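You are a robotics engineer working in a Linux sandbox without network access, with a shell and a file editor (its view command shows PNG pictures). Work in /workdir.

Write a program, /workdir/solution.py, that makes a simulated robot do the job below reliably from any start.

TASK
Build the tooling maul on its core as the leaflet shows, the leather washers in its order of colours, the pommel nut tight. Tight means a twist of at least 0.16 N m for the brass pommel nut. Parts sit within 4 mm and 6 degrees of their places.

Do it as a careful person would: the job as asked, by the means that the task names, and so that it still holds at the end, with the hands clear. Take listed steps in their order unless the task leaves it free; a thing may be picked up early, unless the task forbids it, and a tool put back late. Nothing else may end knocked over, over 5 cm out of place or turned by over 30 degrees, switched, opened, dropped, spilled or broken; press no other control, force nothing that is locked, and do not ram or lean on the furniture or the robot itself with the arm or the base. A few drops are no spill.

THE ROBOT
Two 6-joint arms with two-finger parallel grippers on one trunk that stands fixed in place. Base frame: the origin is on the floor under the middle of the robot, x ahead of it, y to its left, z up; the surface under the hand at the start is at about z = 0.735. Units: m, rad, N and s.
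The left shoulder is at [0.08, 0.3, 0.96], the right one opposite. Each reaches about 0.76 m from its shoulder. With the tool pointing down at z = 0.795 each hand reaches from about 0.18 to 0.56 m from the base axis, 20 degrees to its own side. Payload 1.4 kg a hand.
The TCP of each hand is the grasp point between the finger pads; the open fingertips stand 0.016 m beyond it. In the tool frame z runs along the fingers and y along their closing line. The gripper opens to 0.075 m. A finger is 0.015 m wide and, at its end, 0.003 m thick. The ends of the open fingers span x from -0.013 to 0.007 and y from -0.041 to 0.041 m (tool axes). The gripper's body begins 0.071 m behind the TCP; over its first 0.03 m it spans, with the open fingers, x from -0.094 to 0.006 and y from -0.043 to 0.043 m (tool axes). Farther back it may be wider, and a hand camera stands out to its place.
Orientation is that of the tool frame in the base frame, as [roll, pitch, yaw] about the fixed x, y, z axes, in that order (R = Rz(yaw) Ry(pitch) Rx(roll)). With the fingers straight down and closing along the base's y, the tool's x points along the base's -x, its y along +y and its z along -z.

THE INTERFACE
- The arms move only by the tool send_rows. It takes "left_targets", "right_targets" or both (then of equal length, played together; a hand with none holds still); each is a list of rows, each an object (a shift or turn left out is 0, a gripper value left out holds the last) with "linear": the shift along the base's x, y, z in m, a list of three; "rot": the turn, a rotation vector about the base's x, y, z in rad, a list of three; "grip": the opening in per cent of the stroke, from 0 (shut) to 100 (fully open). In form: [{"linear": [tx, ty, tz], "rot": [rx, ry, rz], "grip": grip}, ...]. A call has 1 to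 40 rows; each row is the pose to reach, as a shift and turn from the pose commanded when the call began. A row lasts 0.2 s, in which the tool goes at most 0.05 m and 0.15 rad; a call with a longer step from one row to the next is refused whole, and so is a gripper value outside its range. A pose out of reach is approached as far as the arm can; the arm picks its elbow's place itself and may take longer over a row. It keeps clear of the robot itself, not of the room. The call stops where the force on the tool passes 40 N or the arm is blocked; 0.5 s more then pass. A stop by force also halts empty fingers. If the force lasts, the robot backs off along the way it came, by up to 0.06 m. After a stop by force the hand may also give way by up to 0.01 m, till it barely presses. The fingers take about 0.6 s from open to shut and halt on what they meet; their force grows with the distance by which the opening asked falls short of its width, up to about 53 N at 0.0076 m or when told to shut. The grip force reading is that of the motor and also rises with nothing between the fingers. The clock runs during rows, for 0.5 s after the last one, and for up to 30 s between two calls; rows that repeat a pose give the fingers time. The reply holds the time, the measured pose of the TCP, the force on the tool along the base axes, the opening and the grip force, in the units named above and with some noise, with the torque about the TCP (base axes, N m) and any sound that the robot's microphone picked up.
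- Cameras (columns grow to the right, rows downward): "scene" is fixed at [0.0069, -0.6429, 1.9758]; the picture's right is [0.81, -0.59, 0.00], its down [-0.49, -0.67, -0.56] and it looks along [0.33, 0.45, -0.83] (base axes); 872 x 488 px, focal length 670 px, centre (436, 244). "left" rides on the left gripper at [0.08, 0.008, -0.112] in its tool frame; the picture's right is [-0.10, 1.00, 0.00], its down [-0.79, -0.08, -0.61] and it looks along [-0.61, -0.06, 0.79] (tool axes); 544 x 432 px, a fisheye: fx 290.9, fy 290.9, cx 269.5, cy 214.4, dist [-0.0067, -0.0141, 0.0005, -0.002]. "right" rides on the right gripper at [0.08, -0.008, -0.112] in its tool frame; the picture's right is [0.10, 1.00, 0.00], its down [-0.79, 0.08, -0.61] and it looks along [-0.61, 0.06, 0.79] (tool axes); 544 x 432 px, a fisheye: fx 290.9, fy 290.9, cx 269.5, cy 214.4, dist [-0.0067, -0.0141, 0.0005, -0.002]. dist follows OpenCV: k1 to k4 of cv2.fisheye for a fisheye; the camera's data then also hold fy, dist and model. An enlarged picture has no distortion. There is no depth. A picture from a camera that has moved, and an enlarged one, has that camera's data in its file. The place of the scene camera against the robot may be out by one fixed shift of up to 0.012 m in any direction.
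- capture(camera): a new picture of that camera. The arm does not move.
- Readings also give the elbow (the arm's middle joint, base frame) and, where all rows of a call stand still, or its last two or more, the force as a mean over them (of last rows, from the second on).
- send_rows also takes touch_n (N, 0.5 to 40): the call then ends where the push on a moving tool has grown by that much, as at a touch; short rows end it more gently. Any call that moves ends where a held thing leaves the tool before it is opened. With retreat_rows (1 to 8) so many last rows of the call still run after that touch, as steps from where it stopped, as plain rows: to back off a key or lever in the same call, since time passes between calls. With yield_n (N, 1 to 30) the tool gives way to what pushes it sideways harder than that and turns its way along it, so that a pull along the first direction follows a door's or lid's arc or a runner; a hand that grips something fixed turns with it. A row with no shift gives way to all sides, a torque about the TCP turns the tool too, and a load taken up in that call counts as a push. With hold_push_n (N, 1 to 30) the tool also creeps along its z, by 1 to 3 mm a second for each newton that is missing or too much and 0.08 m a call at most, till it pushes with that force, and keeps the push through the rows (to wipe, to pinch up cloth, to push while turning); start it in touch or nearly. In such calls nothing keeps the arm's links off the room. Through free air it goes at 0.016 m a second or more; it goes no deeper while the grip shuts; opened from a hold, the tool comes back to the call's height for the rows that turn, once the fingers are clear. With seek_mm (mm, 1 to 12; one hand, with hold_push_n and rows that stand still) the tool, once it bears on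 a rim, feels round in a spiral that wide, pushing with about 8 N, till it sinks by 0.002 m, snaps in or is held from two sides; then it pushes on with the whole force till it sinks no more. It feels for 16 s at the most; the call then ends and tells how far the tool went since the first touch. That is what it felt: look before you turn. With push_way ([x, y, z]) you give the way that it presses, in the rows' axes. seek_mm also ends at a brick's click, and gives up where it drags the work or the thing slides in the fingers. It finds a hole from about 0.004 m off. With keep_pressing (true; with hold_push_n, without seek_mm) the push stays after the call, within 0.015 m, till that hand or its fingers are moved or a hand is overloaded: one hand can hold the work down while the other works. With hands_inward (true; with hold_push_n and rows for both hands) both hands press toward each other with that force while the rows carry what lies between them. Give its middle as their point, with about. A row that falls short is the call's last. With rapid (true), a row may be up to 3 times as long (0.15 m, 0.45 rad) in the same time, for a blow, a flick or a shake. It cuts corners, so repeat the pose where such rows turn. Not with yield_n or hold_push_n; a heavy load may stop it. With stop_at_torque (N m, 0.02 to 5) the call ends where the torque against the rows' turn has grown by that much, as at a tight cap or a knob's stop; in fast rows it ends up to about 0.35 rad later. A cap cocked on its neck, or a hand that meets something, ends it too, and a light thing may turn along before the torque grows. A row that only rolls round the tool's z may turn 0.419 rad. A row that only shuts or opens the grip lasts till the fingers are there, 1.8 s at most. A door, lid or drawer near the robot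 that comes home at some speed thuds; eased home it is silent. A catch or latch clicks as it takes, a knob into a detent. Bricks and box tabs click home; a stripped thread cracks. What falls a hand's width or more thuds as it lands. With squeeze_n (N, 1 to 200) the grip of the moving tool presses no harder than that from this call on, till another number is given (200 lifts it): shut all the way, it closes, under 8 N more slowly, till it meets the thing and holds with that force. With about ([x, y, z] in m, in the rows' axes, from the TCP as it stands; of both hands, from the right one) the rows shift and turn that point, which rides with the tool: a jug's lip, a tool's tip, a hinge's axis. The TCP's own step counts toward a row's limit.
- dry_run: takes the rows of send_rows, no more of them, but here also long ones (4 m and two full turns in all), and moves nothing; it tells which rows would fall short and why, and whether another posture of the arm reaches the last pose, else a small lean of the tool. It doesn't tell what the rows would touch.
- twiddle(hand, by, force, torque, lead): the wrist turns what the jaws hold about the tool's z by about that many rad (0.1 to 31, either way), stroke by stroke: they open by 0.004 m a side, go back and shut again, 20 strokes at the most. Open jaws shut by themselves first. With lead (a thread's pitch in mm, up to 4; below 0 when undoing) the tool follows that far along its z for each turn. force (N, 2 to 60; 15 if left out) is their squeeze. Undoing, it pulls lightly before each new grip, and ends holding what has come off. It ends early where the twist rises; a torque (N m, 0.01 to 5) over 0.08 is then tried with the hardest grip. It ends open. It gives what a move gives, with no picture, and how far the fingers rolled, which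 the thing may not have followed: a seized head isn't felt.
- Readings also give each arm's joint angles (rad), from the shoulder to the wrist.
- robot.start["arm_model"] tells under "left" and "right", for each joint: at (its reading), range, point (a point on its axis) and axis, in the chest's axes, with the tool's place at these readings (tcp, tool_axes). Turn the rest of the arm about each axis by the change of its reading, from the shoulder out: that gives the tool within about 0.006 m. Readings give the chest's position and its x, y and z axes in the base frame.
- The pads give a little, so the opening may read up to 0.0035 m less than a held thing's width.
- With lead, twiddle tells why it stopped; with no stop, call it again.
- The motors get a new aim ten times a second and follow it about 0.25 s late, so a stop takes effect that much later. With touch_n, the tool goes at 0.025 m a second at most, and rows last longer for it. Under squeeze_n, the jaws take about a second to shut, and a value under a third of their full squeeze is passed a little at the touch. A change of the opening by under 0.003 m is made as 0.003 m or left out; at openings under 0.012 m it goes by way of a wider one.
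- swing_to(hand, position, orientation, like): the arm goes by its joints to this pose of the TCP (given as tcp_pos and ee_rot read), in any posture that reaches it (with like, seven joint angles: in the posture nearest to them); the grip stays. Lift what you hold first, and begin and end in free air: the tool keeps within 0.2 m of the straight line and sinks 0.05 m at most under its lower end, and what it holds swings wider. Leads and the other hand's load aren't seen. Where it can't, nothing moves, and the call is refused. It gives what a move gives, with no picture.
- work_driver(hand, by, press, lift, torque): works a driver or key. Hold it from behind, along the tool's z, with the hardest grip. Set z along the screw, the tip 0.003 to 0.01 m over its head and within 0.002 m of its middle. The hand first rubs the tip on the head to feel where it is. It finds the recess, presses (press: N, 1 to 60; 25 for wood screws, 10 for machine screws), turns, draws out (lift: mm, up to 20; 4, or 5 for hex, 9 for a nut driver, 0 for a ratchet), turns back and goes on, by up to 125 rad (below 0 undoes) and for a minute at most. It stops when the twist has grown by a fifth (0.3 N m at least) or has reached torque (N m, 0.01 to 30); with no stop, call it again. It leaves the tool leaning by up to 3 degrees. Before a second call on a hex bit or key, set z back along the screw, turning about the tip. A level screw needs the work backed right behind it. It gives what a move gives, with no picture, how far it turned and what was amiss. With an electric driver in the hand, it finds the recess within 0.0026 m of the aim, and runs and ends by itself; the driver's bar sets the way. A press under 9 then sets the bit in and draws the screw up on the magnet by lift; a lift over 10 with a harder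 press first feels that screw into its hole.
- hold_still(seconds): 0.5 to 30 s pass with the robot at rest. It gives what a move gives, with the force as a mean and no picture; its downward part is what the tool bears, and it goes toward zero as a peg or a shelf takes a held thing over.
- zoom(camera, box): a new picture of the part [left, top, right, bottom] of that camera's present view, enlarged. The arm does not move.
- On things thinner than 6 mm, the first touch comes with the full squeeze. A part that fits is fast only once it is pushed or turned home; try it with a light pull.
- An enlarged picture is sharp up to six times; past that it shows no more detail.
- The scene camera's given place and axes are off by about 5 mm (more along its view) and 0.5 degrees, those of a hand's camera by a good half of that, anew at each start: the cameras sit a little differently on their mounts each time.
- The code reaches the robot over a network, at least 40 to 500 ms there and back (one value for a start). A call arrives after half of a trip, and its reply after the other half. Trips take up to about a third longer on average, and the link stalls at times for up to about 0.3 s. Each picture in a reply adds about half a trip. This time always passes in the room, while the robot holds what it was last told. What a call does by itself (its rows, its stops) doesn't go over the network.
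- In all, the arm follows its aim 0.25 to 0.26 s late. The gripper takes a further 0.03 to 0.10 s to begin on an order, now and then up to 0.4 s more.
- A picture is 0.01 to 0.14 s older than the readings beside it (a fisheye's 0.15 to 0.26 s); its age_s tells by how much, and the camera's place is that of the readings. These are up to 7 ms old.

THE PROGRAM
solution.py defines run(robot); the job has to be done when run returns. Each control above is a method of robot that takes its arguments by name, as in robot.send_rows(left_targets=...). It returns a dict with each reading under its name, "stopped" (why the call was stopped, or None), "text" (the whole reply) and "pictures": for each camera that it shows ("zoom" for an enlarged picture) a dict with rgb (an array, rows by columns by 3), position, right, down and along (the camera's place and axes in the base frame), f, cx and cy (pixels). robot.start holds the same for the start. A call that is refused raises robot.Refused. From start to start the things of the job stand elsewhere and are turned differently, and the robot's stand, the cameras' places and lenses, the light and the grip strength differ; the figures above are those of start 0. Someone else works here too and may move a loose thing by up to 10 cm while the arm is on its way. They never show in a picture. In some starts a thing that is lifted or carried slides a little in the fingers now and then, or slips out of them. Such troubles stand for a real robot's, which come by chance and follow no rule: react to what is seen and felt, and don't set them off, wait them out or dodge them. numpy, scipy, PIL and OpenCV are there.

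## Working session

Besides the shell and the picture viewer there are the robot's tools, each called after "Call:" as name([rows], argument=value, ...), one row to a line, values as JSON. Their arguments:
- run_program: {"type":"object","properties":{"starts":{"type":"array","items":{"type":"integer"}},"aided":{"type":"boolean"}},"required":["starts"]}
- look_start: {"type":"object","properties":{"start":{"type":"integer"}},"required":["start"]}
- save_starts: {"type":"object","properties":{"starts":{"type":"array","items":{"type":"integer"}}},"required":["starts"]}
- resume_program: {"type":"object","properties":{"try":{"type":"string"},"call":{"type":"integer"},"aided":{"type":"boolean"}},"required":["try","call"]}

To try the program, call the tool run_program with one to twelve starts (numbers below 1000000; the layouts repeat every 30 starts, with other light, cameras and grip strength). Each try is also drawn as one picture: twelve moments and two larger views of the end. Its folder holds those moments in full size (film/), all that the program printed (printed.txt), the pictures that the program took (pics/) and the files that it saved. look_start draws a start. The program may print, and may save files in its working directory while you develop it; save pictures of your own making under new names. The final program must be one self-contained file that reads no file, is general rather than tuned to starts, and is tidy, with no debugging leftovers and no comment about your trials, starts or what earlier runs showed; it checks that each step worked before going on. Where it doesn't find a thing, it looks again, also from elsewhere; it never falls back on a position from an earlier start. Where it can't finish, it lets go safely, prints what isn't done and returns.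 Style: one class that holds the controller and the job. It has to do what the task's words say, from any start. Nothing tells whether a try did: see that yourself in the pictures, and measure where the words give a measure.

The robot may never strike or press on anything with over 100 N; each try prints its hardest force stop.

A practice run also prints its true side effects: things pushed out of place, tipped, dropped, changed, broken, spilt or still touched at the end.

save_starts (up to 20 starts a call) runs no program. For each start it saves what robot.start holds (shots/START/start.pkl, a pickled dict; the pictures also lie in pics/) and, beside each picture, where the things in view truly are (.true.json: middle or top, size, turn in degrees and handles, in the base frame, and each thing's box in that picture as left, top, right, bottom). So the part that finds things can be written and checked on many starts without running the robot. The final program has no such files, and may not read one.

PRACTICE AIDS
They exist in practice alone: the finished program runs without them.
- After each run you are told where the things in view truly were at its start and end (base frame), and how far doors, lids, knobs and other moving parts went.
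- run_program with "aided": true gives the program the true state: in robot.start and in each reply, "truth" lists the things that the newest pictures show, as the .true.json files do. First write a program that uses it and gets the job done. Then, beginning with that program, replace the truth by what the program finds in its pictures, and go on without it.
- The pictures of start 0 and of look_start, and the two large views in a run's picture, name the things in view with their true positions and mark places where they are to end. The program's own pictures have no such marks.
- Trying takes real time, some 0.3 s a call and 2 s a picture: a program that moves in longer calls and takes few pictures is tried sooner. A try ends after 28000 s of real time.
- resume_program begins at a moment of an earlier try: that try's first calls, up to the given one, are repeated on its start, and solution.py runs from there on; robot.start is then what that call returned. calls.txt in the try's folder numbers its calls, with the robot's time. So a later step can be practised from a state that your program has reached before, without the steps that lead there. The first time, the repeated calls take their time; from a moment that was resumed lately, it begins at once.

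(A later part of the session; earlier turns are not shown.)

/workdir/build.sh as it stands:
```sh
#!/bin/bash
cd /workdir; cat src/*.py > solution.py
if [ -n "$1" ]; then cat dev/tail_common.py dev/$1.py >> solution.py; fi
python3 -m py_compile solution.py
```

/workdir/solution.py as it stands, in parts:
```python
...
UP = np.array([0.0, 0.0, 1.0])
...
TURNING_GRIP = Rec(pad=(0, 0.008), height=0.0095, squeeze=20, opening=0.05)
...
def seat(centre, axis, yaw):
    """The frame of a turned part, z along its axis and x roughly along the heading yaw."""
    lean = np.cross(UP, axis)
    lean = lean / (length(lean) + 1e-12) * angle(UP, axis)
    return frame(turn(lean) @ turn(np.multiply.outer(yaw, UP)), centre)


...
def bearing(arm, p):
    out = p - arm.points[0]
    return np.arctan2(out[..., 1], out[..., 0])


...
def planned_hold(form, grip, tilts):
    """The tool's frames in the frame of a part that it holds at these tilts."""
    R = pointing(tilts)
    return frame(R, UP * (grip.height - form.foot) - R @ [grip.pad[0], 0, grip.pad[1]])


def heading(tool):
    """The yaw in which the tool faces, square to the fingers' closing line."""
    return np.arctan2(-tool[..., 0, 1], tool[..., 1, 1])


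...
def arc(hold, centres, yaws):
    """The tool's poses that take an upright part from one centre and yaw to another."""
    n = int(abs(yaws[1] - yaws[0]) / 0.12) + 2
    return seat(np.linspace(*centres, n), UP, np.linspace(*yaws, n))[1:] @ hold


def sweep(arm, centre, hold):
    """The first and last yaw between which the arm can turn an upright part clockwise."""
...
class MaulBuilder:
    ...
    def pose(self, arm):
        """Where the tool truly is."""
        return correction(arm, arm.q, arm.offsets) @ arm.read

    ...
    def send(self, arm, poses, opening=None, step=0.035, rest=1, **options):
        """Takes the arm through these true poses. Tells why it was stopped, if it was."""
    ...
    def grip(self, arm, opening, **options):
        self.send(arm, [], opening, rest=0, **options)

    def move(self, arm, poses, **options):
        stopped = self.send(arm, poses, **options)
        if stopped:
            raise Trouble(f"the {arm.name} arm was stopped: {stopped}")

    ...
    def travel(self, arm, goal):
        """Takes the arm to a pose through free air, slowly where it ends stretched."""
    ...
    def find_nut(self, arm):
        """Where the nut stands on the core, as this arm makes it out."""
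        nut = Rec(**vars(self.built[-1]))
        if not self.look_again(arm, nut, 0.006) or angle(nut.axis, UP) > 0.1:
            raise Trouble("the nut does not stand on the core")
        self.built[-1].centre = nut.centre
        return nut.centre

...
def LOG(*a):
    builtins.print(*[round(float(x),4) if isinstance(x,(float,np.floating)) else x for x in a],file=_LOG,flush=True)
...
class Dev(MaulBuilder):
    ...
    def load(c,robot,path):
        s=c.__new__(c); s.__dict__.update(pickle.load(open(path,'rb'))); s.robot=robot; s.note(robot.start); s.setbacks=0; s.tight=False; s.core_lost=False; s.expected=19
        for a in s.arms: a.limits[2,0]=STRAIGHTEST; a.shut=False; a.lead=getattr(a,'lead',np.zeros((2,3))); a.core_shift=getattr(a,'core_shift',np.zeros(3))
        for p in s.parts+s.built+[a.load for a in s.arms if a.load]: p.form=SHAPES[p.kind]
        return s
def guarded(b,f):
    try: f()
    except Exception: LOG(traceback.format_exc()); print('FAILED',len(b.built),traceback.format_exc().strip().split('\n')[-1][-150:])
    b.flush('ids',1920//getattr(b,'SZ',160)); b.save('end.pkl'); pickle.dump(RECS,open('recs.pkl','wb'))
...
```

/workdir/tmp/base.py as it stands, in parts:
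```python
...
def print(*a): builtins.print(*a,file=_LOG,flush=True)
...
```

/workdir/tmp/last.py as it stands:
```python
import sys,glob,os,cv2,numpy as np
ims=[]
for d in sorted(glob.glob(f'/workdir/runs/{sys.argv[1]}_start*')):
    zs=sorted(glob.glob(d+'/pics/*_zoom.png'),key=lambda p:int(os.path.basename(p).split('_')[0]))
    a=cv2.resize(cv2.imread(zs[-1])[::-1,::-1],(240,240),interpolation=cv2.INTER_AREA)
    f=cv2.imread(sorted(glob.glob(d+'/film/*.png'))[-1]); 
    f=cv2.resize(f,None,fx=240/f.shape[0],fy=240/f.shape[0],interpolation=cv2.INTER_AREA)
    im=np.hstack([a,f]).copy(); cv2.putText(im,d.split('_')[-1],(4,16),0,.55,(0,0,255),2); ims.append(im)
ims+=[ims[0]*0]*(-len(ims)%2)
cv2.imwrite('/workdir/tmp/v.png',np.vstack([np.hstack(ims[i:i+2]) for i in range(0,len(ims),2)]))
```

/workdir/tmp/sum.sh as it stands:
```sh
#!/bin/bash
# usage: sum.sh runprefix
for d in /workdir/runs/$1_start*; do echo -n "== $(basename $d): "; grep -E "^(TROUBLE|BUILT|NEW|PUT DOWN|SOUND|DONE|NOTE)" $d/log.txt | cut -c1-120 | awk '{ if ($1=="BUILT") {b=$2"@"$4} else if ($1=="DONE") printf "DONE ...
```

```bash
cd /workdir; ./build.sh t_all
```

```text
(no output)
```

Call:
run_program(starts=[120,123,124,126,127,128,129,130,131,132,133,134])

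```text
start 120: the program ran to its end; ended at 1622 s after 1081 calls; force stops 0; side effects: none; picture: runs/046_start120/film.png
truly, at the start (base frame, m): cream maul head middle [0.519, 0.17, 0.777], turned -71.0 degrees; brass guard middle [0.375, -0.313, 0.75], turned -64.0 degrees; black leather washer middle [0.547, 0.086, 0.748], turned 32.0 degrees; burgundy leather washer middle [0.481, -0.13, 0.748], turned 169.0 degrees; tan leather washer middle [0.553, 0.243, 0.748], turned -18.0 degrees; tan leather washer middle [0.314, -0.053, 0.744], turned -110.0 degrees; tan leather washer middle [0.626, 0.203, 0.748], turned 105.0 degrees; burgundy leather washer middle [0.532, -0.375, 0.748], turned 100.0 degrees; black leather washer middle [0.387, 0.121, 0.748], turned -137.0 degrees; tan leather washer middle [0.464, 0.304, 0.748], turned 76.0 degrees; tan leather washer middle [0.35, 0.23, 0.748], turned 76.0 degrees; black leather washer middle [0.626, -0.23, 0.748], turned -97.0 degrees; burgundy leather washer middle [0.374, -0.23, 0.748], turned 110.0 degrees; tan leather washer middle [0.611, 0.302, 0.748], turned -100.0 degrees; tan leather washer middle [0.583, -0.018, 0.748], turned -171.0 degrees; tan leather washer middle [0.32, 0.109, 0.746], turned 159.0 degrees
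truly, at the end (base frame, m): cream maul head middle [0.5, -0.043, 0.801], turned -97.0 degrees; brass guard middle [0.5, -0.043, 0.84], turned -28.0 degrees; black leather washer middle [0.5, -0.043, 0.897], turned 23.0 degrees; burgundy leather washer middle [0.5, -0.043, 0.961], turned 171.0 degrees; tan leather washer middle [0.5, -0.043, 0.881], turned -60.0 degrees; tan leather washer middle [0.5, -0.043, 0.937], turned -72.0 degrees; tan leather washer middle [0.5, -0.043, 0.905], turned 78.0 degrees; burgundy leather washer middle [0.5, -0.043, 0.929], turned 146.0 degrees; black leather washer middle [0.5, -0.043, 0.85], turned -149.0 degrees; tan leather washer middle [0.5, -0.043, 0.874], turned 31.0 degrees; tan leather washer middle [0.5, -0.043, 0.866], turned 64.0 degrees; black leather washer middle [0.5, -0.043, 0.921], turned -79.0 degrees; burgundy leather washer middle [0.5, -0.043, 0.858], turned 130.0 degrees; tan leather washer middle [0.5, -0.043, 0.913], turned -147.0 degrees; tan leather washer middle [0.5, -0.043, 0.953], turned -125.0 degrees; tan leather washer middle [0.5, -0.043, 0.945], turned 116.0 degrees

start 123: the program ran to its end; ended at 1578 s after 1018 calls; force stops 0; side effects: none; picture: runs/046_start123/film.png
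truly, at the start (base frame, m): cream maul head middle [0.311, 0.259, 0.774], turned -132.0 degrees; brass guard middle [0.617, 0.083, 0.75], turned 101.0 degrees; black leather washer middle [0.361, 0.078, 0.748], turned 72.0 degrees; burgundy leather washer middle [0.356, -0.211, 0.748], turned 83.0 degrees; tan leather washer middle [0.622, 0.146, 0.748], turned -96.0 degrees; tan leather washer middle [0.426, -0.007, 0.748], turned 5.0 degrees; tan leather washer middle [0.559, 0.389, 0.748], turned 50.0 degrees; burgundy leather washer middle [0.598, -0.11, 0.748], turned -62.0 degrees; black leather washer middle [0.349, 0.159, 0.748], turned 32.0 degrees; tan leather washer middle [0.488, 0.16, 0.748], turned 39.0 degrees; tan leather washer middle [0.342, 0.344, 0.748], turned -74.0 degrees; black leather washer middle [0.376, -0.063, 0.748], turned -17.0 degrees; burgundy leather washer middle [0.521, -0.029, 0.748], turned 50.0 degrees; tan leather washer middle [0.628, 0.243, 0.748], turned -24.0 degrees; tan leather washer middle [0.439, -0.296, 0.748], turned -67.0 degrees; tan leather washer middle [0.439, 0.396, 0.748], turned 167.0 degrees
truly, at the end (base frame, m): cream maul head middle [0.5, 0.056, 0.801], turned -170.0 degrees; brass guard middle [0.5, 0.057, 0.84], turned 103.0 degrees; black leather washer middle [0.5, 0.057, 0.897], turned 83.0 degrees; burgundy leather washer middle [0.5, 0.057, 0.858], turned 105.0 degrees; tan leather washer middle [0.501, 0.057, 0.945], turned -99.0 degrees; tan leather washer middle [0.501, 0.057, 0.905], turned 15.0 degrees; tan leather washer middle [0.501, 0.057, 0.913], turned 10.0 degrees; burgundy leather washer middle [0.5, 0.057, 0.889], turned -43.0 degrees; black leather washer middle [0.5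, 0.057, 0.85], turned 38.0 degrees; tan leather washer middle [0.5, 0.057, 0.881], turned 28.0 degrees; tan leather washer middle [0.5, 0.057, 0.874], turned -134.0 degrees; black leather washer middle [0.5, 0.057, 0.969], turned -16.0 degrees; burgundy leather washer middle [0.501, 0.057, 0.929], turned 49.0 degrees; tan leather washer middle [0.501, 0.057, 0.937], turned -53.0 degrees; tan leather washer middle [0.5, 0.056, 0.953], turned -10.0 degrees; tan leather washer middle [0.501, 0.057, 0.866], turned 128.0 degrees

start 124: the program ran to its end; ended at 1607 s after 1031 calls; force stops 0; side effects: none; picture: runs/046_start124/film.png
truly, at the start (base frame, m): cream maul head middle [0.48, 0.123, 0.777], turned -118.0 degrees; brass guard middle [0.317, -0.069, 0.748], turned -99.0 degrees; black leather washer middle [0.336, 0.127, 0.748], turned -142.0 degrees; burgundy leather washer middle [0.647, -0.094, 0.748], turned 47.0 degrees; tan leather washer middle [0.353, 0.295, 0.748], turned 174.0 degrees; tan leather washer middle [0.407, 0.197, 0.748], turned -5.0 degrees; tan leather washer middle [0.617, -0.003, 0.748], turned 78.0 degrees; burgundy leather washer middle [0.44, -0.101, 0.748], turned -4.0 degrees; black leather washer middle [0.431, 0.306, 0.748], turned 30.0 degrees; tan leather washer middle [0.497, 0.286, 0.748], turned 106.0 degrees; tan leather washer middle [0.631, 0.233, 0.748], turned 91.0 degrees; black leather washer middle [0.46, -0.294, 0.748], turned -160.0 degrees; burgundy leather washer middle [0.365, -0.158, 0.748], turned 54.0 degrees; tan leather washer middle [0.366, 0.032, 0.748], turned -53.0 degrees; tan leather washer middle [0.638, -0.271, 0.748], turned 163.0 degrees; tan leather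 washer middle [0.552, 0.066, 0.748], turned 81.0 degrees
truly, at the end (base frame, m): cream maul head middle [0.5, 0.008, 0.801], turned -129.0 degrees; brass guard middle [0.501, 0.008, 0.84], turned -58.0 degrees; black leather washer middle [0.501, 0.007, 0.85], turned -145.0 degrees; burgundy leather washer middle [0.5, 0.007, 0.961], turned 81.0 degrees; tan leather washer middle [0.501, 0.007, 0.874], turned 151.0 degrees; tan leather washer middle [0.501, 0.008, 0.866], turned -12.0 degrees; tan leather washer middle [0.5, 0.008, 0.945], turned 75.0 degrees; burgundy leather washer middle [0.501, 0.008, 0.889], turned 3.0 degrees; black leather washer middle [0.501, 0.008, 0.897], turned -12.0 degrees; tan leather washer middle [0.501, 0.008, 0.905], turned 78.0 degrees; tan leather washer middle [0.501, 0.008, 0.913], turned 64.0 degrees; black leather washer middle [0.5, 0.007, 0.969], turned -124.0 degrees; burgundy leather washer middle [0.501, 0.007, 0.858], turned 21.0 degrees; tan leather washer middle [0.501, 0.007, 0.881], turned -60.0 degrees; tan leather washer middle [0.501, 0.007, 0.937], turned -168.0 degrees; tan leather washer middle [0.5, 0.008, 0.953], turned 125.0 degrees

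start 126: the program ran to its end; ended at 1618 s after 1112 calls; force stops 0; side effects: none; picture: runs/046_start126/film.png
truly, at the start (base frame, m): cream maul head middle [0.476, 0.082, 0.777], turned -59.0 degrees; brass guard middle [0.624, -0.181, 0.75], turned 149.0 degrees; black leather washer middle [0.351, -0.134, 0.748], turned -22.0 degrees; burgundy leather washer middle [0.573, -0.381, 0.748], turned 137.0 degrees; tan leather washer middle [0.489, 0.32, 0.748], turned 23.0 degrees; tan leather washer middle [0.548, -0.242, 0.748], turned 158.0 degrees; tan leather washer middle [0.478, -0.123, 0.748], turned -13.0 degrees; burgundy leather washer middle [0.34, -0.289, 0.748], turned -103.0 degrees; black leather washer middle [0.582, -0.086, 0.748], turned 132.0 degrees; tan leather washer middle [0.578, -0.028, 0.748], turned 66.0 degrees; tan leather washer middle [0.48, 0.225, 0.748], turned 163.0 degrees; black leather washer middle [0.363, -0.228, 0.748], turned -142.0 degrees; burgundy leather washer middle [0.637, -0.303, 0.748], turned 179.0 degrees; tan leather washer middle [0.647, 0.232, 0.748], turned 178.0 degrees; tan leather washer middle [0.518, -0.319, 0.748], turned 60.0 degrees; tan leather washer middle [0.353, 0.168, 0.748], turned -48.0 degrees
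truly, at the end (base frame, m): cream maul head middle [0.5, -0.043, 0.801], turned -71.0 degrees; brass guard middle [0.5, -0.043, 0.84], turned 135.0 degrees; black leather washer middle [0.5, -0.043, 0.85], turned -22.0 degrees; burgundy leather washer middle [0.501, -0.043, 0.929], turned -173.0 degrees; tan leather washer middle [0.501, -0.043, 0.945], turned -38.0 degrees; tan leather washer middle [0.5, -0.042, 0.905], turned -172.0 degrees; tan leather washer middle [0.5, -0.042, 0.913], turned -16.0 degrees; burgundy leather washer middle [0.5, -0.043, 0.889], turned -105.0 degrees; black leather washer middle [0.5, -0.043, 0.969], turned 99.0 degrees; tan leather washer middle [0.501, -0.042, 0.953], turned 74.0 degrees; tan leather washer middle [0.5, -0.043, 0.874], turned 134.0 degrees; black leather washer middle [0.501, -0.043, 0.897], turned -127.0 degrees; burgundy leather washer middle [0.501, -0.042, 0.961], turned -151.0 degrees; tan leather washer middle [0.501, -0.042, 0.937], turned 147.0 degrees; tan leather washer middle [0.5, -0.043, 0.881], turned 98.0 degrees; tan leather washer middle [0.501, -0.043, 0.866], turned -61.0 degrees

start 127: the program ran to its end; ended at 1622 s after 1069 calls; force stops 0; side effects: none; picture: runs/046_start127/film.png
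truly, at the start (base frame, m): cream maul head middle [0.417, 0.313, 0.777], turned 6.0 degrees; brass guard middle [0.573, -0.099, 0.75], turned 118.0 degrees; black leather washer middle [0.484, 0.315, 0.748], turned 145.0 degrees; burgundy leather washer middle [0.326, -0.258, 0.748], turned 3.0 degrees; tan leather washer middle [0.422, 0.201, 0.748], turned 170.0 degrees; tan leather washer middle [0.339, -0.199, 0.748], turned 78.0 degrees; tan leather washer middle [0.593, 0.284, 0.748], turned -58.0 degrees; burgundy leather washer middle [0.62, -0.35, 0.748], turned 109.0 degrees; black leather washer middle [0.468, 0.095, 0.748], turned -108.0 degrees; tan leather washer middle [0.621, 0.008, 0.748], turned 45.0 degrees; tan leather washer middle [0.571, 0.2, 0.748], turned -179.0 degrees; black leather washer middle [0.351, -0.124, 0.748], turned 171.0 degrees; burgundy leather washer middle [0.322, -0.325, 0.747], turned 39.0 degrees; tan leather washer middle [0.633, 0.227, 0.748], turned 85.0 degrees; tan leather washer middle [0.62, -0.289, 0.748], turned -178.0 degrees; tan leather washer middle [0.544, 0.05, 0.748], turned -131.0 degrees
truly, at the end (base frame, m): cream maul head middle [0.5, -0.043, 0.801], turned -46.0 degrees; brass guard middle [0.5, -0.043, 0.84], turned 74.0 degrees; black leather washer middle [0.5, -0.043, 0.969], turned 73.0 degrees; burgundy leather washer middle [0.5, -0.043, 0.929], turned 46.0 degrees; tan leather washer middle [0.499, -0.043, 0.874], turned 145.0 degrees; tan leather washer middle [0.5, -0.043, 0.866], turned 77.0 degrees; tan leather washer middle [0.5, -0.042, 0.905], turned -96.0 degrees; burgundy leather washer middle [0.5, -0.043, 0.889], turned 123.0 degrees; black leather washer middle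 [0.5, -0.043, 0.921], turned -120.0 degrees; tan leather washer middle [0.5, -0.043, 0.953], turned 27.0 degrees; tan leather washer middle [0.5, -0.043, 0.881], turned 163.0 degrees; black leather washer middle [0.499, -0.043, 0.85], turned 169.0 degrees; burgundy leather washer middle [0.5, -0.043, 0.961], turned 91.0 degrees; tan leather washer middle [0.5, -0.043, 0.945], turned 61.0 degrees; tan leather washer middle [0.499, -0.043, 0.913], turned -149.0 degrees; tan leather washer middle [0.5, -0.043, 0.937], turned -134.0 degrees

start 128: the program ran to its end; ended at 1485 s after 1001 calls; force stops 0; side effects: none; picture: runs/046_start128/film.png
truly, at the start (base frame, m): cream maul head middle [0.631, 0.034, 0.777], turned -118.0 degrees; brass guard middle [0.57, -0.124, 0.75], turned -175.0 degrees; black leather washer middle [0.423, 0.208, 0.748], turned 119.0 degrees; burgundy leather washer middle [0.33, -0.215, 0.748], turned 90.0 degrees; tan leather washer middle [0.326, 0.309, 0.748], turned 48.0 degrees; tan leather washer middle [0.388, -0.042, 0.748], turned -136.0 degrees; tan leather washer middle [0.577, 0.417, 0.748], turned 75.0 degrees; burgundy leather washer middle [0.635, -0.096, 0.748], turned -118.0 degrees; black leather washer middle [0.416, 0.412, 0.748], turned 48.0 degrees; tan leather washer middle [0.537, 0.238, 0.748], turned -171.0 degrees; tan leather washer middle [0.635, 0.129, 0.748], turned 121.0 degrees; black leather washer middle [0.478, -0.238, 0.748], turned -14.0 degrees; burgundy leather washer middle [0.548, -0.245, 0.748], turned -139.0 degrees; tan leather washer middle [0.494, 0.299, 0.748], turned -149.0 degrees; tan leather washer middle [0.461, -0.089, 0.748], turned -130.0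 degrees; tan leather washer middle [0.507, 0.418, 0.748], turned -158.0 degrees
truly, at the end (base frame, m): cream maul head middle [0.5, 0.057, 0.801], turned -110.0 degrees; brass guard middle [0.5, 0.057, 0.84], turned -156.0 degrees; black leather washer middle [0.5, 0.057, 0.969], turned 129.0 degrees; burgundy leather washer middle [0.5, 0.057, 0.858], turned 91.0 degrees; tan leather washer middle [0.5, 0.057, 0.937], turned -22.0 degrees; tan leather washer middle [0.5, 0.057, 0.866], turned -134.0 degrees; tan leather washer middle [0.5, 0.057, 0.953], turned 13.0 degrees; burgundy leather washer middle [0.5, 0.057, 0.961], turned -89.0 degrees; black leather washer middle [0.5, 0.057, 0.921], turned -6.0 degrees; tan leather washer middle [0.5, 0.057, 0.905], turned 173.0 degrees; tan leather washer middle [0.5, 0.057, 0.913], turned 108.0 degrees; black leather washer middle [0.5, 0.056, 0.897], turned 16.0 degrees; burgundy leather washer middle [0.5, 0.057, 0.889], turned -107.0 degrees; tan leather washer middle [0.5, 0.056, 0.881], turned 173.0 degrees; tan leather washer middle [0.5, 0.057, 0.874], turned -122.0 degrees; tan leather washer middle [0.5, 0.057, 0.945], turned 128.0 degrees

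start 129: the program ran to its end; ended at 1460 s after 994 calls; force stops 0; side effects: none; picture: runs/046_start129/film.png
truly, at the start (base frame, m): cream maul head middle [0.478, 0.303, 0.777], turned -7.0 degrees; brass guard middle [0.409, 0.101, 0.75], turned -78.0 degrees; black leather washer middle [0.643, 0.222, 0.748], turned -57.0 degrees; burgundy leather washer middle [0.44, -0.24, 0.748], turned 49.0 degrees; tan leather washer middle [0.509, -0.078, 0.748], turned -122.0 degrees; tan leather washer middle [0.556, -0.011, 0.748], turned -14.0 degrees; tan leather washer middle [0.633, 0.32, 0.748], turned -37.0 degrees; burgundy leather washer middle [0.322, -0.072, 0.747], turned 37.0 degrees; black leather washer middle [0.491, 0.155, 0.748], turned -150.0 degrees; tan leather washer middle [0.348, 0.215, 0.748], turned -2.0 degrees; tan leather washer middle [0.578, 0.081, 0.748], turned -36.0 degrees; black leather washer middle [0.427, -0.303, 0.748], turned -97.0 degrees; burgundy leather washer middle [0.369, -0.281, 0.748], turned 160.0 degrees; tan leather washer middle [0.34, 0.323, 0.748], turned -107.0 degrees; tan leather washer middle [0.625, -0.134, 0.748], turned 166.0 degrees; tan leather washer middle [0.512, 0.372, 0.748], turned 13.0 degrees
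truly, at the end (base frame, m): cream maul head middle [0.5, 0.057, 0.801], turned -45.0 degrees; brass guard middle [0.5, 0.057, 0.84], turned -71.0 degrees; black leather washer middle [0.5, 0.057, 0.921], turned -88.0 degrees; burgundy leather washer middle [0.5, 0.057, 0.889], turned 82.0 degrees; tan leather washer middle [0.5, 0.057, 0.881], turned -108.0 degrees; tan leather washer middle [0.5, 0.057, 0.945], turned -27.0 degrees; tan leather washer middle [0.5, 0.057, 0.913], turned -65.0 degrees; burgundy leather washer middle [0.5, 0.057, 0.961], turned 88.0 degrees; black leather washer middle [0.5, 0.057, 0.897], turned -158.0 degrees; tan leather washer middle [0.5, 0.057, 0.866], turned -3.0 degrees; tan leather washer middle [0.5, 0.057, 0.953], turned 31.0 degrees; black leather washer middle [0.5, 0.057, 0.969], turned -24.0 degrees; burgundy leather washer middle [0.5, 0.057, 0.858], turned -159.0 degrees; tan leather washer middle [0.5, 0.057, 0.905], turned -158.0 degrees; tan leather washer middle [0.5, 0.057, 0.937], turned -161.0 degrees; tan leather washer middle [0.5, 0.057, 0.874], turned -12.0 degrees

start 130: the program ran to its end; ended at 1440 s after 1004 calls; force stops 0; side effects: none; picture: runs/046_start130/film.png
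truly, at the start (base frame, m): cream maul head middle [0.579, 0.283, 0.777], turned 81.0 degrees; brass guard middle [0.337, -0.107, 0.75], turned 14.0 degrees; black leather washer middle [0.631, 0.154, 0.748], turned -124.0 degrees; burgundy leather washer middle [0.532, -0.407, 0.748], turned 76.0 degrees; tan leather washer middle [0.429, 0.314, 0.748], turned -120.0 degrees; tan leather washer middle [0.626, -0.244, 0.748], turned -43.0 degrees; tan leather washer middle [0.494, 0.318, 0.748], turned -3.0 degrees; burgundy leather washer middle [0.648, -0.118, 0.748], turned 8.0 degrees; black leather washer middle [0.463, 0.151, 0.748], turned -116.0 degrees; tan leather washer middle [0.473, 0.051, 0.748], turned -139.0 degrees; tan leather washer middle [0.411, -0.1, 0.748], turned 142.0 degrees; black leather washer middle [0.575, -0.31, 0.748], turned -138.0 degrees; burgundy leather washer middle [0.391, -0.239, 0.748], turned 134.0 degrees; tan leather washer middle [0.622, 0.216, 0.748], turned 112.0 degrees; tan leather washer middle [0.623, -0.02, 0.748], turned -152.0 degrees; tan leather washer middle [0.356, 0.105, 0.748], turned 29.0 degrees
truly, at the end (base frame, m): cream maul head middle [0.5, -0.043, 0.801], turned 34.0 degrees; brass guard middle [0.5, -0.043, 0.84], turned 9.0 degrees; black leather washer middle [0.5, -0.043, 0.969], turned -152.0 degrees; burgundy leather washer middle [0.5, -0.043, 0.961], turned 141.0 degrees; tan leather washer middle [0.5, -0.043, 0.905], turned 166.0 degrees; tan leather washer middle [0.5, -0.043, 0.913], turned -21.0 degrees; tan leather washer middle [0.5, -0.043, 0.945], turned -61.0 degrees; burgundy leather washer middle [0.5, -0.043, 0.929], turned 29.0 degrees; black leather washer middle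 [0.5, -0.043, 0.897], turned -136.0 degrees; tan leather washer middle [0.5, -0.043, 0.881], turned -153.0 degrees; tan leather washer middle [0.5, -0.043, 0.874], turned 142.0 degrees; black leather washer middle [0.5, -0.043, 0.921], turned -107.0 degrees; burgundy leather washer middle [0.5, -0.043, 0.889], turned 142.0 degrees; tan leather washer middle [0.5, -0.043, 0.937], turned 74.0 degrees; tan leather washer middle [0.5, -0.043, 0.953], turned -151.0 degrees; tan leather washer middle [0.5, -0.043, 0.866], turned 29.0 degrees

start 131: the program ran to its end; ended at 1985 s after 1022 calls; force stops 0; side effects: none; picture: runs/046_start131/film.png
truly, at the start (base frame, m): cream maul head middle [0.49, 0.247, 0.777], turned -100.0 degrees; brass guard middle [0.475, -0.361, 0.75], turned -166.0 degrees; black leather washer middle [0.361, 0.148, 0.748], turned 55.0 degrees; burgundy leather washer middle [0.407, -0.341, 0.748], turned 41.0 degrees; tan leather washer middle [0.413, 0.266, 0.748], turned -142.0 degrees; tan leather washer middle [0.577, -0.195, 0.748], turned -19.0 degrees; tan leather washer middle [0.331, 0.247, 0.748], turned 142.0 degrees; burgundy leather washer middle [0.388, -0.426, 0.748], turned 22.0 degrees; black leather washer middle [0.339, -0.027, 0.748], turned 57.0 degrees; tan leather washer middle [0.592, -0.077, 0.748], turned 135.0 degrees; tan leather washer middle [0.583, 0.183, 0.748], turned 150.0 degrees; black leather washer middle [0.533, -0.121, 0.748], turned -25.0 degrees; burgundy leather washer middle [0.588, -0.269, 0.748], turned -23.0 degrees; tan leather washer middle [0.264, -0.107, 0.744], turned 114.0 degrees; tan leather washer middle [0.439, 0.007, 0.748], turned -21.0 degrees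; tan leather washer middle [0.421, 0.109, 0.748], turned 53.0 degrees
truly, at the end (base frame, m): cream maul head middle [0.45, -0.093, 0.801], turned -139.0 degrees; brass guard middle [0.45, -0.092, 0.84], turned -139.0 degrees; black leather washer middle [0.45, -0.093, 0.85], turned 46.0 degrees; burgundy leather washer middle [0.45, -0.093, 0.929], turned 82.0 degrees; tan leather washer middle [0.45, -0.093, 0.937], turned 147.0 degrees; tan leather washer middle [0.45, -0.093, 0.874], turned 5.0 degrees; tan leather washer middle [0.45, -0.093, 0.913], turned 94.0 degrees; burgundy leather washer middle [0.45, -0.093, 0.889], turned 70.0 degrees; black leather washer middle [0.45, -0.093, 0.897], turned 40.0 degrees; tan leather washer middle [0.45, -0.093, 0.945], turned 113.0 degrees; tan leather washer middle [0.45, -0.093, 0.881], turned 110.0 degrees; black leather washer middle [0.45, -0.093, 0.969], turned -19.0 degrees; burgundy leather washer middle [0.45, -0.093, 0.961], turned 6.0 degrees; tan leather washer middle [0.45, -0.093, 0.953], turned 167.0 degrees; tan leather washer middle [0.45, -0.093, 0.905], turned -11.0 degrees; tan leather washer middle [0.45, -0.093, 0.866], turned 33.0 degrees

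start 132: the program ran to its end; ended at 1696 s after 1024 calls; force stops 0; side effects: none; picture: runs/046_start132/film.png
truly, at the start (base frame, m): cream maul head middle [0.489, -0.227, 0.777], turned -85.0 degrees; brass guard middle [0.633, -0.183, 0.75], turned -73.0 degrees; black leather washer middle [0.566, 0.009, 0.748], turned 49.0 degrees; burgundy leather washer middle [0.405, -0.397, 0.748], turned 77.0 degrees; tan leather washer middle [0.425, -0.144, 0.748], turned -116.0 degrees; tan leather washer middle [0.615, -0.116, 0.748], turned -177.0 degrees; tan leather washer middle [0.33, 0.045, 0.748], turned -138.0 degrees; burgundy leather washer middle [0.476, -0.346, 0.748], turned -82.0 degrees; black leather washer middle [0.32, 0.126, 0.746], turned 84.0 degrees; tan leather washer middle [0.475, 0.225, 0.748], turned -132.0 degrees; tan leather washer middle [0.483, 0.316, 0.748], turned -96.0 degrees; black leather washer middle [0.349, -0.284, 0.748], turned 95.0 degrees; burgundy leather washer middle [0.425, -0.251, 0.748], turned 173.0 degrees; tan leather washer middle [0.648, 0.039, 0.748], turned 38.0 degrees; tan leather washer middle [0.633, -0.269, 0.748], turned -24.0 degrees; tan leather washer middle [0.635, 0.193, 0.748], turned -148.0 degrees
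truly, at the end (base frame, m): cream maul head middle [0.499, -0.043, 0.801], turned -64.0 degrees; brass guard middle [0.499, -0.043, 0.84], turned -55.0 degrees; black leather washer middle [0.5, -0.043, 0.969], turned 87.0 degrees; burgundy leather washer middle [0.5, -0.043, 0.961], turned 135.0 degrees; tan leather washer middle [0.5, -0.043, 0.881], turned -156.0 degrees; tan leather washer middle [0.5, -0.043, 0.913], turned -171.0 degrees; tan leather washer middle [0.5, -0.043, 0.866], turned -132.0 degrees; burgundy leather washer middle [0.5, -0.043, 0.929], turned -36.0 degrees; black leather washer middle [0.5, -0.043, 0.921], turned 36.0 degrees; tan leather washer middle [0.499, -0.043, 0.874], turned -145.0 degrees; tan leather washer middle [0.5, -0.043, 0.945], turned -149.0 degrees; black leather washer middle [0.5, -0.043, 0.897], turned 99.0 degrees; burgundy leather washer middle [0.5, -0.043, 0.858], turned -165.0 degrees; tan leather washer middle [0.5, -0.043, 0.953], turned 5.0 degrees; tan leather washer middle [0.5, -0.043, 0.905], turned 11.0 degrees; tan leather washer middle [0.5, -0.043, 0.937], turned -175.0 degrees

start 133: the program ran to its end; ended at 1518 s after 1043 calls; force stops 0; side effects: none; picture: runs/046_start133/film.png
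truly, at the start (base frame, m): cream maul head middle [0.603, -0.042, 0.777], turned -134.0 degrees; brass guard middle [0.603, -0.339, 0.75], turned 50.0 degrees; black leather washer middle [0.413, -0.048, 0.748], turned -126.0 degrees; burgundy leather washer middle [0.379, -0.278, 0.748], turned -153.0 degrees; tan leather washer middle [0.457, 0.082, 0.748], turned -71.0 degrees; tan leather washer middle [0.56, 0.196, 0.748], turned 142.0 degrees; tan leather washer middle [0.491, -0.062, 0.748], turned 174.0 degrees; burgundy leather washer middle [0.522, -0.226, 0.748], turned -42.0 degrees; black leather washer middle [0.516, 0.109, 0.748], turned -95.0 degrees; tan leather washer middle [0.632, 0.319, 0.748], turned 39.0 degrees; tan leather washer middle [0.514, 0.349, 0.748], turned 37.0 degrees; black leather washer middle [0.438, -0.173, 0.748], turned -2.0 degrees; burgundy leather washer middle [0.497, -0.337, 0.748], turned -116.0 degrees; tan leather washer middle [0.46, 0.254, 0.748], turned 12.0 degrees; tan leather washer middle [0.358, 0.099, 0.748], turned 81.0 degrees; tan leather washer middle [0.638, 0.13, 0.748], turned -97.0 degrees
truly, at the end (base frame, m): cream maul head middle [0.5, 0.007, 0.801], turned -118.0 degrees; brass guard middle [0.5, 0.007, 0.84], turned 109.0 degrees; black leather washer middle [0.5, 0.008, 0.897], turned -120.0 degrees; burgundy leather washer middle [0.5, 0.007, 0.858], turned -105.0 degrees; tan leather washer middle [0.5, 0.008, 0.881], turned -75.0 degrees; tan leather washer middle [0.5, 0.008, 0.913], turned 124.0 degrees; tan leather washer middle [0.5, 0.007, 0.953], turned 147.0 degrees; burgundy leather washer middle [0.5, 0.008, 0.889], turned -16.0 degrees; black leather washer middle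 [0.5, 0.007, 0.921], turned -99.0 degrees; tan leather washer middle [0.5, 0.007, 0.937], turned 3.0 degrees; tan leather washer middle [0.5, 0.007, 0.905], turned -10.0 degrees; black leather washer middle [0.5, 0.007, 0.85], turned 14.0 degrees; burgundy leather washer middle [0.5, 0.007, 0.929], turned -66.0 degrees; tan leather washer middle [0.501, 0.007, 0.874], turned -10.0 degrees; tan leather washer middle [0.501, 0.007, 0.866], turned 80.0 degrees; tan leather washer middle [0.5, 0.007, 0.945], turned -123.0 degrees

start 134: the program ran to its end; ended at 1515 s after 1065 calls; force stops 0; side effects: none; picture: runs/046_start134/film.png
truly, at the start (base frame, m): cream maul head middle [0.638, 0.081, 0.777], turned 10.0 degrees; brass guard middle [0.377, 0.043, 0.75], turned 71.0 degrees; black leather washer middle [0.358, 0.378, 0.748], turned -80.0 degrees; burgundy leather washer middle [0.387, -0.231, 0.748], turned -126.0 degrees; tan leather washer middle [0.507, 0.464, 0.748], turned 174.0 degrees; tan leather washer middle [0.636, 0.006, 0.748], turned 151.0 degrees; tan leather washer middle [0.489, 0.187, 0.748], turned 18.0 degrees; burgundy leather washer middle [0.33, -0.153, 0.748], turned -159.0 degrees; black leather washer middle [0.404, 0.114, 0.748], turned -109.0 degrees; tan leather washer middle [0.327, 0.294, 0.748], turned 167.0 degrees; tan leather washer middle [0.434, 0.456, 0.748], turned -177.0 degrees; black leather washer middle [0.395, -0.159, 0.748], turned 15.0 degrees; burgundy leather washer middle [0.421, -0.028, 0.748], turned -15.0 degrees; tan leather washer middle [0.598, 0.158, 0.748], turned 9.0 degrees; tan leather washer middle [0.336, 0.128, 0.748], turned -11.0 degrees; tan leather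 washer middle [0.624, 0.326, 0.748], turned -110.0 degrees
truly, at the end (base frame, m): cream maul head middle [0.5, 0.107, 0.801], turned 19.0 degrees; brass guard middle [0.5, 0.107, 0.84], turned 86.0 degrees; black leather washer middle [0.5, 0.107, 0.85], turned -120.0 degrees; burgundy leather washer middle [0.5, 0.107, 0.929], turned -86.0 degrees; tan leather washer middle [0.5, 0.107, 0.881], turned 120.0 degrees; tan leather washer middle [0.5, 0.107, 0.953], turned 165.0 degrees; tan leather washer middle [0.5, 0.107, 0.937], turned 29.0 degrees; burgundy leather washer middle [0.5, 0.107, 0.889], turned -160.0 degrees; black leather washer middle [0.5, 0.107, 0.897], turned -104.0 degrees; tan leather washer middle [0.5, 0.107, 0.913], turned 179.0 degrees; tan leather washer middle [0.5, 0.107, 0.874], turned 134.0 degrees; black leather washer middle [0.5, 0.107, 0.921], turned 34.0 degrees; burgundy leather washer middle [0.5, 0.107, 0.858], turned -1.0 degrees; tan leather washer middle [0.5, 0.107, 0.945], turned 1.0 degrees; tan leather washer middle [0.5, 0.107, 0.866], turned 6.0 degrees; tan leather washer middle [0.5, 0.107, 0.905], turned -136.0 degrees
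```

```bash
cd /workdir; tmp/sum.sh 046; for d in runs/046_start*; do grep STROKE $d/log.txt | tail -2 | sed 's/stopped in row.*measured one/TORQUE/' | tr '\n' '|' | cut -c1-170; echo; done; python3 tmp/last.py 046
```

```text
== 046_start120: 
  [after ] TROUBLE the head is no longer where it was 
  [after ] NEW head [0.4666 0.1534 0.7765] DONE@1081 last 19@1077
== 046_start123: DONE@1018 last 19@1014
== 046_start124: 
  [after 3@378] TROUBLE lost sight of the burgundy 
  [after 3@378] TROUBLE the burgundy is no longer where it was 
  [after 3@378] NEW burgundy [ 0.3878 -0.0667  0.748 ] DONE@1031 last 19@1027
== 046_start126: 
  [after 1@321] TROUBLE lost sight of the guard 
  [after 1@321] TROUBLE the guard is no longer where it was 
  [after 1@321] NEW guard [ 0.5596 -0.1653  0.7487] DONE@1112 last 19@1108
== 046_start127: 
  [after ] TROUBLE there is no room to reach the head as planned 
  [after 7@508] TROUBLE the fingers missed the burgundy 
  [after 7@508] TROUBLE the burgundy is no longer where it was 
  [after 7@508] NEW burgundy [ 0.3183 -0.2494  0.7453] DONE@1069 last 19@1065
== 046_start128: DONE@1001 last 19@997
== 046_start129: DONE@994 last 19@990
== 046_start130: DONE@1004 last 19@1000
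== 046_start131: 
  [after 3@379] TROUBLE lost sight of the burgundy 
  [after 3@379] TROUBLE the burgundy is no longer where it was 
  [after 3@379] NEW burgundy [ 0.4458 -0.3941  0.7482] DONE@1022 last 19@1018
== 046_start132: 
  [after 5@438] SOUND -0.261, 1.2169] 
  [after 5@438] TROUBLE the right arm was stopped: stopped in row 16 (right hand): the held thing left the tool; the commanded pose is n 
  [after 5@438] NEW tan [ 0.4339 -0.1144  0.7468] 
  [after 18@868] NOTE pull 0.0021 DONE@1024 last 19@1020
== 046_start133: 
  [after ] TROUBLE the right arm was stopped: stopped in row 6 (right hand): the held thing left the tool; the commanded pose is no 
  [after ] NEW head [ 0.5479 -0.0684  0.775 ] DONE@1043 last 19@1039
== 046_start134: 
  [after 14@746] SOUND 2947, 1.2201] 
  [after 14@746] TROUBLE the left arm was stopped: stopped in row 21 (left hand): the held thing left the tool; the commanded pose is now 
  [after 14@746] NEW tan [0.443  0.1638 0.7468] DONE@1065 last 19@1061
STROKE 16 [1.716  2.3721 0.1515] True TORQUE 1.968 [0.06, -0.09, -0.05]|STROKE 17 [ 1.6977  1.9633 -0.5871] True TORQUE 0.1049 [0.03, -0.08, -0.24]|

STROKE 17 [1.7293 0.6071 0.5196] True TORQUE 0.3351 [0.04, -0.07, -0.06]|STROKE 18 [2.3925 1.0213 0.4878] True TORQUE 0.2411 [0.01, -0.02, 0.03]|

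STROKE 17 [ 2.456  -0.2432 -0.4667] True TORQUE 1.9326 [-0.08, 0.08, 0.0]|STROKE 18 [ 2.427  -0.2167 -1.3057] True TORQUE 0.349 [0.01, -0.02, -0.03]|

STROKE 17 [-1.2168  4.7012  1.6769] True TORQUE 0.4137 [0.0, -0.03, -0.07]|STROKE 18 [-0.6159  0.7711  0.6588] True TORQUE 0.4973 [0.08, -0.04, -0.09]|

STROKE 16 [ 0.8751  0.6038 -0.6432] True TORQUE 1.8673 [-0.03, 0.09, 0.01]|STROKE 17 [ 1.1556  0.4462 -1.1539] True TORQUE 0.3486 [0.07, -0.05, 0.04]|

STROKE 16 [-0.0076 -0.2147 -1.4013] True TORQUE 1.926 [0.05, 0.02, 0.0]|STROKE 17 [-0.0467 -0.3701 -1.6622] True TORQUE 0.2492 [0.01, -0.04, -0.01]|

STROKE 17 [ 0.7167 -0.8054 -1.2377] True TORQUE 0.4788 [-0.03, -0.1, -0.04]|STROKE 18 [ 0.9643 -0.3946 -0.6687] True TORQUE 0.037 [0.03, -0.06, -0.1]|

STROKE 17 [1.0852 2.4864 1.3075] True TORQUE 0.3905 [0.03, -0.05, -0.04]|STROKE 18 [0.553  2.9362 1.0444] True TORQUE 0.2837 [0.04, 0.02, -0.07]|

STROKE 17 [ 0.5082  0.3187 -1.3761] True TORQUE 0.383 [0.08, -0.07, -0.03]|STROKE 18 [ 0.4784  0.2948 -1.4423] True TORQUE 0.3899 [0.03, 0.0, -0.03]|

STROKE 16 [1.0022 1.5216 0.7385] True TORQUE 1.6964 [-0.03, 0.14, -0.01]|STROKE 17 [1.0554 1.613  0.2616] True TORQUE 0.123 [0.1, -0.11, -0.02]|

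STROKE 17 [ 1.5782 -0.1716 -0.929 ] True TORQUE 1.7693 [0.11, 0.04, 0.0]|STROKE 18 [ 1.3358 -0.1936 -1.4759] True TORQUE 0.0559 [0.01, 0.09, -0.09]|

STROKE 16 [-0.7072 -0.0595 -1.4208] True TORQUE 2.2445 [0.02, -0.06, 0.04]|STROKE 17 [-0.306   0.55   -1.7384] True TORQUE 0.2402 [0.05, -0.08, -0.04]|
```

View /workdir/tmp/v.png

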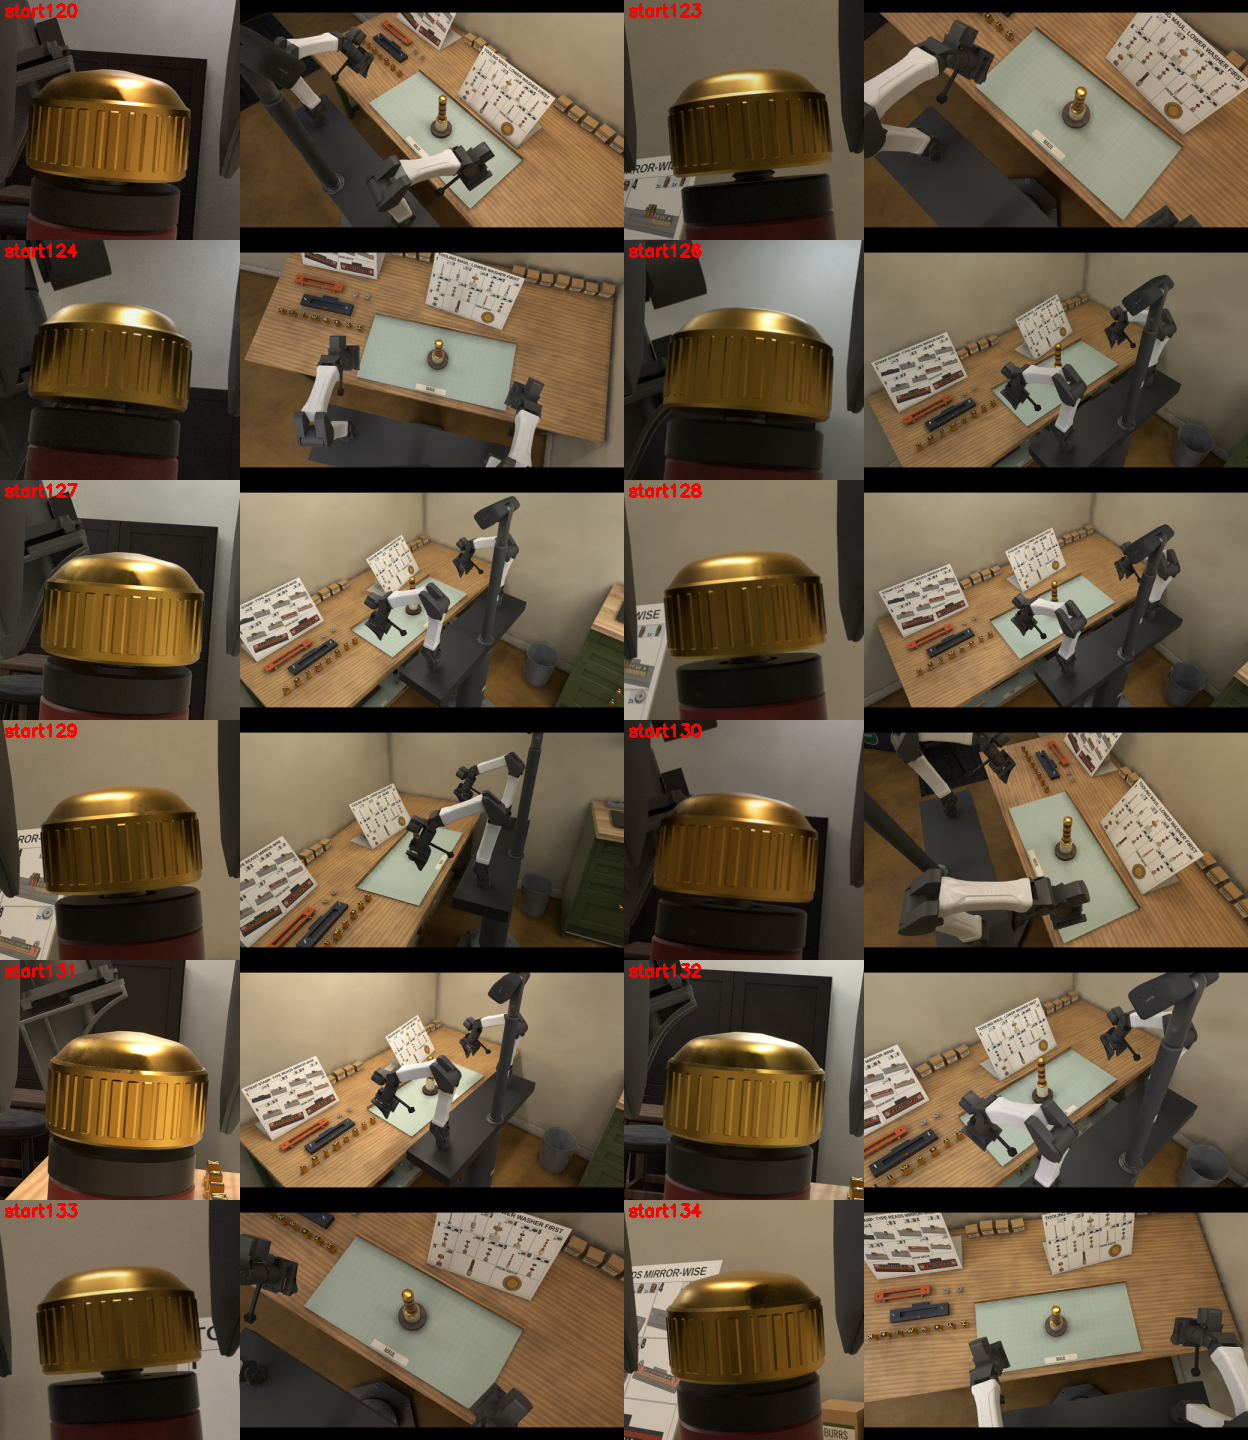

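```bash
cd /workdir; cat dev/t_nut5.py; grep -E "^(BUILT 19|SCREW)" runs/046_start{129,133,126,131}/log.txt
```

```text
def run(robot):
    b=Dev.load(robot,'/workdir/runs/019_start10/end.pkl'); b.SZ=240
    for a in b.arms: a.core_shift[2]=0.0025
    u=b.usable
    b.usable=lambda arm,form,holds: u(arm,form,holds)&(arm.name=='left')
    b.save=lambda *a: None
    def job():
        b.build(); LOG('DONE',b.calls)
        arm=b.arms[1]; nut=b.built[-1]; hold=planned_hold(nut.form,TURNING_GRIP,0.95); y0=bearing(arm,nut.centre)
        b.travel(arm,seat(nut.centre+UP*0.03,UP,y0-.5)@hold); c=b.find_nut(arm); b.move(arm,[seat(c,UP,y0-.5)@hold],step=.01); c=b.find_nut(arm); b.move(arm,[seat(c,UP,y0-.5)@hold],step=.01)
        b.grip(arm,0,squeeze_n=40); b.VERB=False
        for y in np.arange(-.5,.6,.04):
            b.send(arm,[seat(c,UP,y0+y)@hold],rest=1); LOG('undo',round(y,2),np.degrees(difference(arm.read,arm.command)[1]).round(1),b.last['right_wrist_torque'],arm.opening)
    guarded(b,job)
runs/046_start129/log.txt:BUILT 19 call 872 cpu 156
runs/046_start129/log.txt:SCREW left [ 36.2806 -93.7194] 55.0
runs/046_start129/log.txt:BUILT 19 call 990 cpu 158
runs/046_start133/log.txt:BUILT 19 call 921 cpu 169
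runs/046_start133/log.txt:SCREW left [ 26.7392 -98.2608] 60.0
runs/046_start133/log.txt:BUILT 19 call 1039 cpu 172
runs/046_start126/log.txt:BUILT 19 call 990 cpu 179
runs/046_start126/log.txt:SCREW right [ 95.4909 -34.5091] 65.0
runs/046_start126/log.txt:BUILT 19 call 1108 cpu 182
runs/046_start131/log.txt:BUILT 19 call 901 cpu 168
runs/046_start131/log.txt:SCREW right [ 92.6484 -37.3516] 50.0
runs/046_start131/log.txt:BUILT 19 call 1018 cpu 170
```

```bash
cd /workdir; cat > dev/t_undo.py <<'E'
def run(robot):
    b=Dev.load(robot,STATE); b.SZ=240; b.VERB=False
    def job():
        nut=b.built[-1]; holds=planned_hold(nut.form,TURNING_GRIP,np.radians([50,55,60,65]))
        arm,hold=max(product(b.arms,holds),key=lambda way: np.subtract(*sweep(way[0],nut.centre,way[1])))
        y0=bearing(arm,nut.centre); ys=np.arange(-.5,.45,.025)
        b.travel(arm,seat(nut.centre+UP*0.03,UP,y0-.6)@hold); c=b.find_nut(arm); b.move(arm,[seat(c,UP,y0-.6)@hold],step=.01); c=b.find_nut(arm)
        out=[]
        for shut in (0,1):
            b.move(arm,arc(hold,[c,c],[heading(b.pose(arm)),y0-.6]),step=.02); b.move(arm,[seat(c,UP,y0-.52)@hold],step=.01)
            if shut: b.grip(arm,0,squeeze_n=40)
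            M=[]
            for y in ys:
                b.send(arm,[seat(c,UP,y0+y)@hold],rest=1); M.append(b.last[arm.name+'_wrist_torque'][2])
            out.append(M)
        d=np.subtract(out[1],out[0]); LOG(np.array(out)); print('undo torque minus free-air torque:',np.round(d,2).tolist())
    guarded(b,job)
E
./build.sh t_undo; echo "STATE='/workdir/runs/046_start129/state19t.pkl'" >> solution.py
```

```text
(no output)
```

Call:
resume_program(try="046_start129", call=990)

```text
start 129: the program ran to its end; ended at 1547 s after 86 calls; force stops 0; side effects: maul pommel is still touched; picture: runs/047_start129/film.png
truly, at the start (base frame, m): cream maul head middle [0.478, 0.303, 0.777], turned -7.0 degrees; brass guard middle [0.409, 0.101, 0.75], turned -78.0 degrees; black leather washer middle [0.643, 0.222, 0.748], turned -57.0 degrees; burgundy leather washer middle [0.44, -0.24, 0.748], turned 49.0 degrees; tan leather washer middle [0.509, -0.078, 0.748], turned -122.0 degrees; tan leather washer middle [0.556, -0.011, 0.748], turned -14.0 degrees; tan leather washer middle [0.633, 0.32, 0.748], turned -37.0 degrees; burgundy leather washer middle [0.322, -0.072, 0.747], turned 37.0 degrees; black leather washer middle [0.491, 0.155, 0.748], turned -150.0 degrees; tan leather washer middle [0.348, 0.215, 0.748], turned -2.0 degrees; tan leather washer middle [0.578, 0.081, 0.748], turned -36.0 degrees; black leather washer middle [0.427, -0.303, 0.748], turned -97.0 degrees; burgundy leather washer middle [0.369, -0.281, 0.748], turned 160.0 degrees; tan leather washer middle [0.34, 0.323, 0.748], turned -107.0 degrees; tan leather washer middle [0.625, -0.134, 0.748], turned 166.0 degrees; tan leather washer middle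 [0.512, 0.372, 0.748], turned 13.0 degrees
truly, at the end (base frame, m): cream maul head middle [0.5, 0.057, 0.801], turned -45.0 degrees; brass guard middle [0.5, 0.057, 0.84], turned -71.0 degrees; black leather washer middle [0.5, 0.056, 0.921], turned -88.0 degrees; burgundy leather washer middle [0.5, 0.056, 0.889], turned 82.0 degrees; tan leather washer middle [0.5, 0.056, 0.881], turned -107.0 degrees; tan leather washer middle [0.5, 0.057, 0.945], turned -27.0 degrees; tan leather washer middle [0.5, 0.056, 0.913], turned -65.0 degrees; burgundy leather washer middle [0.5, 0.057, 0.961], turned 88.0 degrees; black leather washer middle [0.5, 0.057, 0.897], turned -158.0 degrees; tan leather washer middle [0.5, 0.056, 0.866], turned -3.0 degrees; tan leather washer middle [0.5, 0.056, 0.953], turned 31.0 degrees; black leather washer middle [0.5, 0.057, 0.969], turned -24.0 degrees; burgundy leather washer middle [0.5, 0.057, 0.858], turned -159.0 degrees; tan leather washer middle [0.5, 0.057, 0.905], turned -158.0 degrees; tan leather washer middle [0.5, 0.056, 0.937], turned -161.0 degrees; tan leather washer middle [0.5, 0.057, 0.874], turned -12.0 degrees
undo torque minus free-air torque: [-0.11, -0.3, -0.29, -0.31, -0.36, -0.31, -0.26, -0.27, -0.26, -0.2, -0.24, -0.19, -0.2, -0.13, -0.12, -0.15, -0.15, -0.13, -0.08, -0.07, -0.04, -0.1, -0.08, -0.07, 0.01, -0.05, -0.09, -0.08, -0.04, 0.03, 0.0, 0.03, -0.04, -0.02, -0.07, -0.08, -0.04, -0.09]
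```

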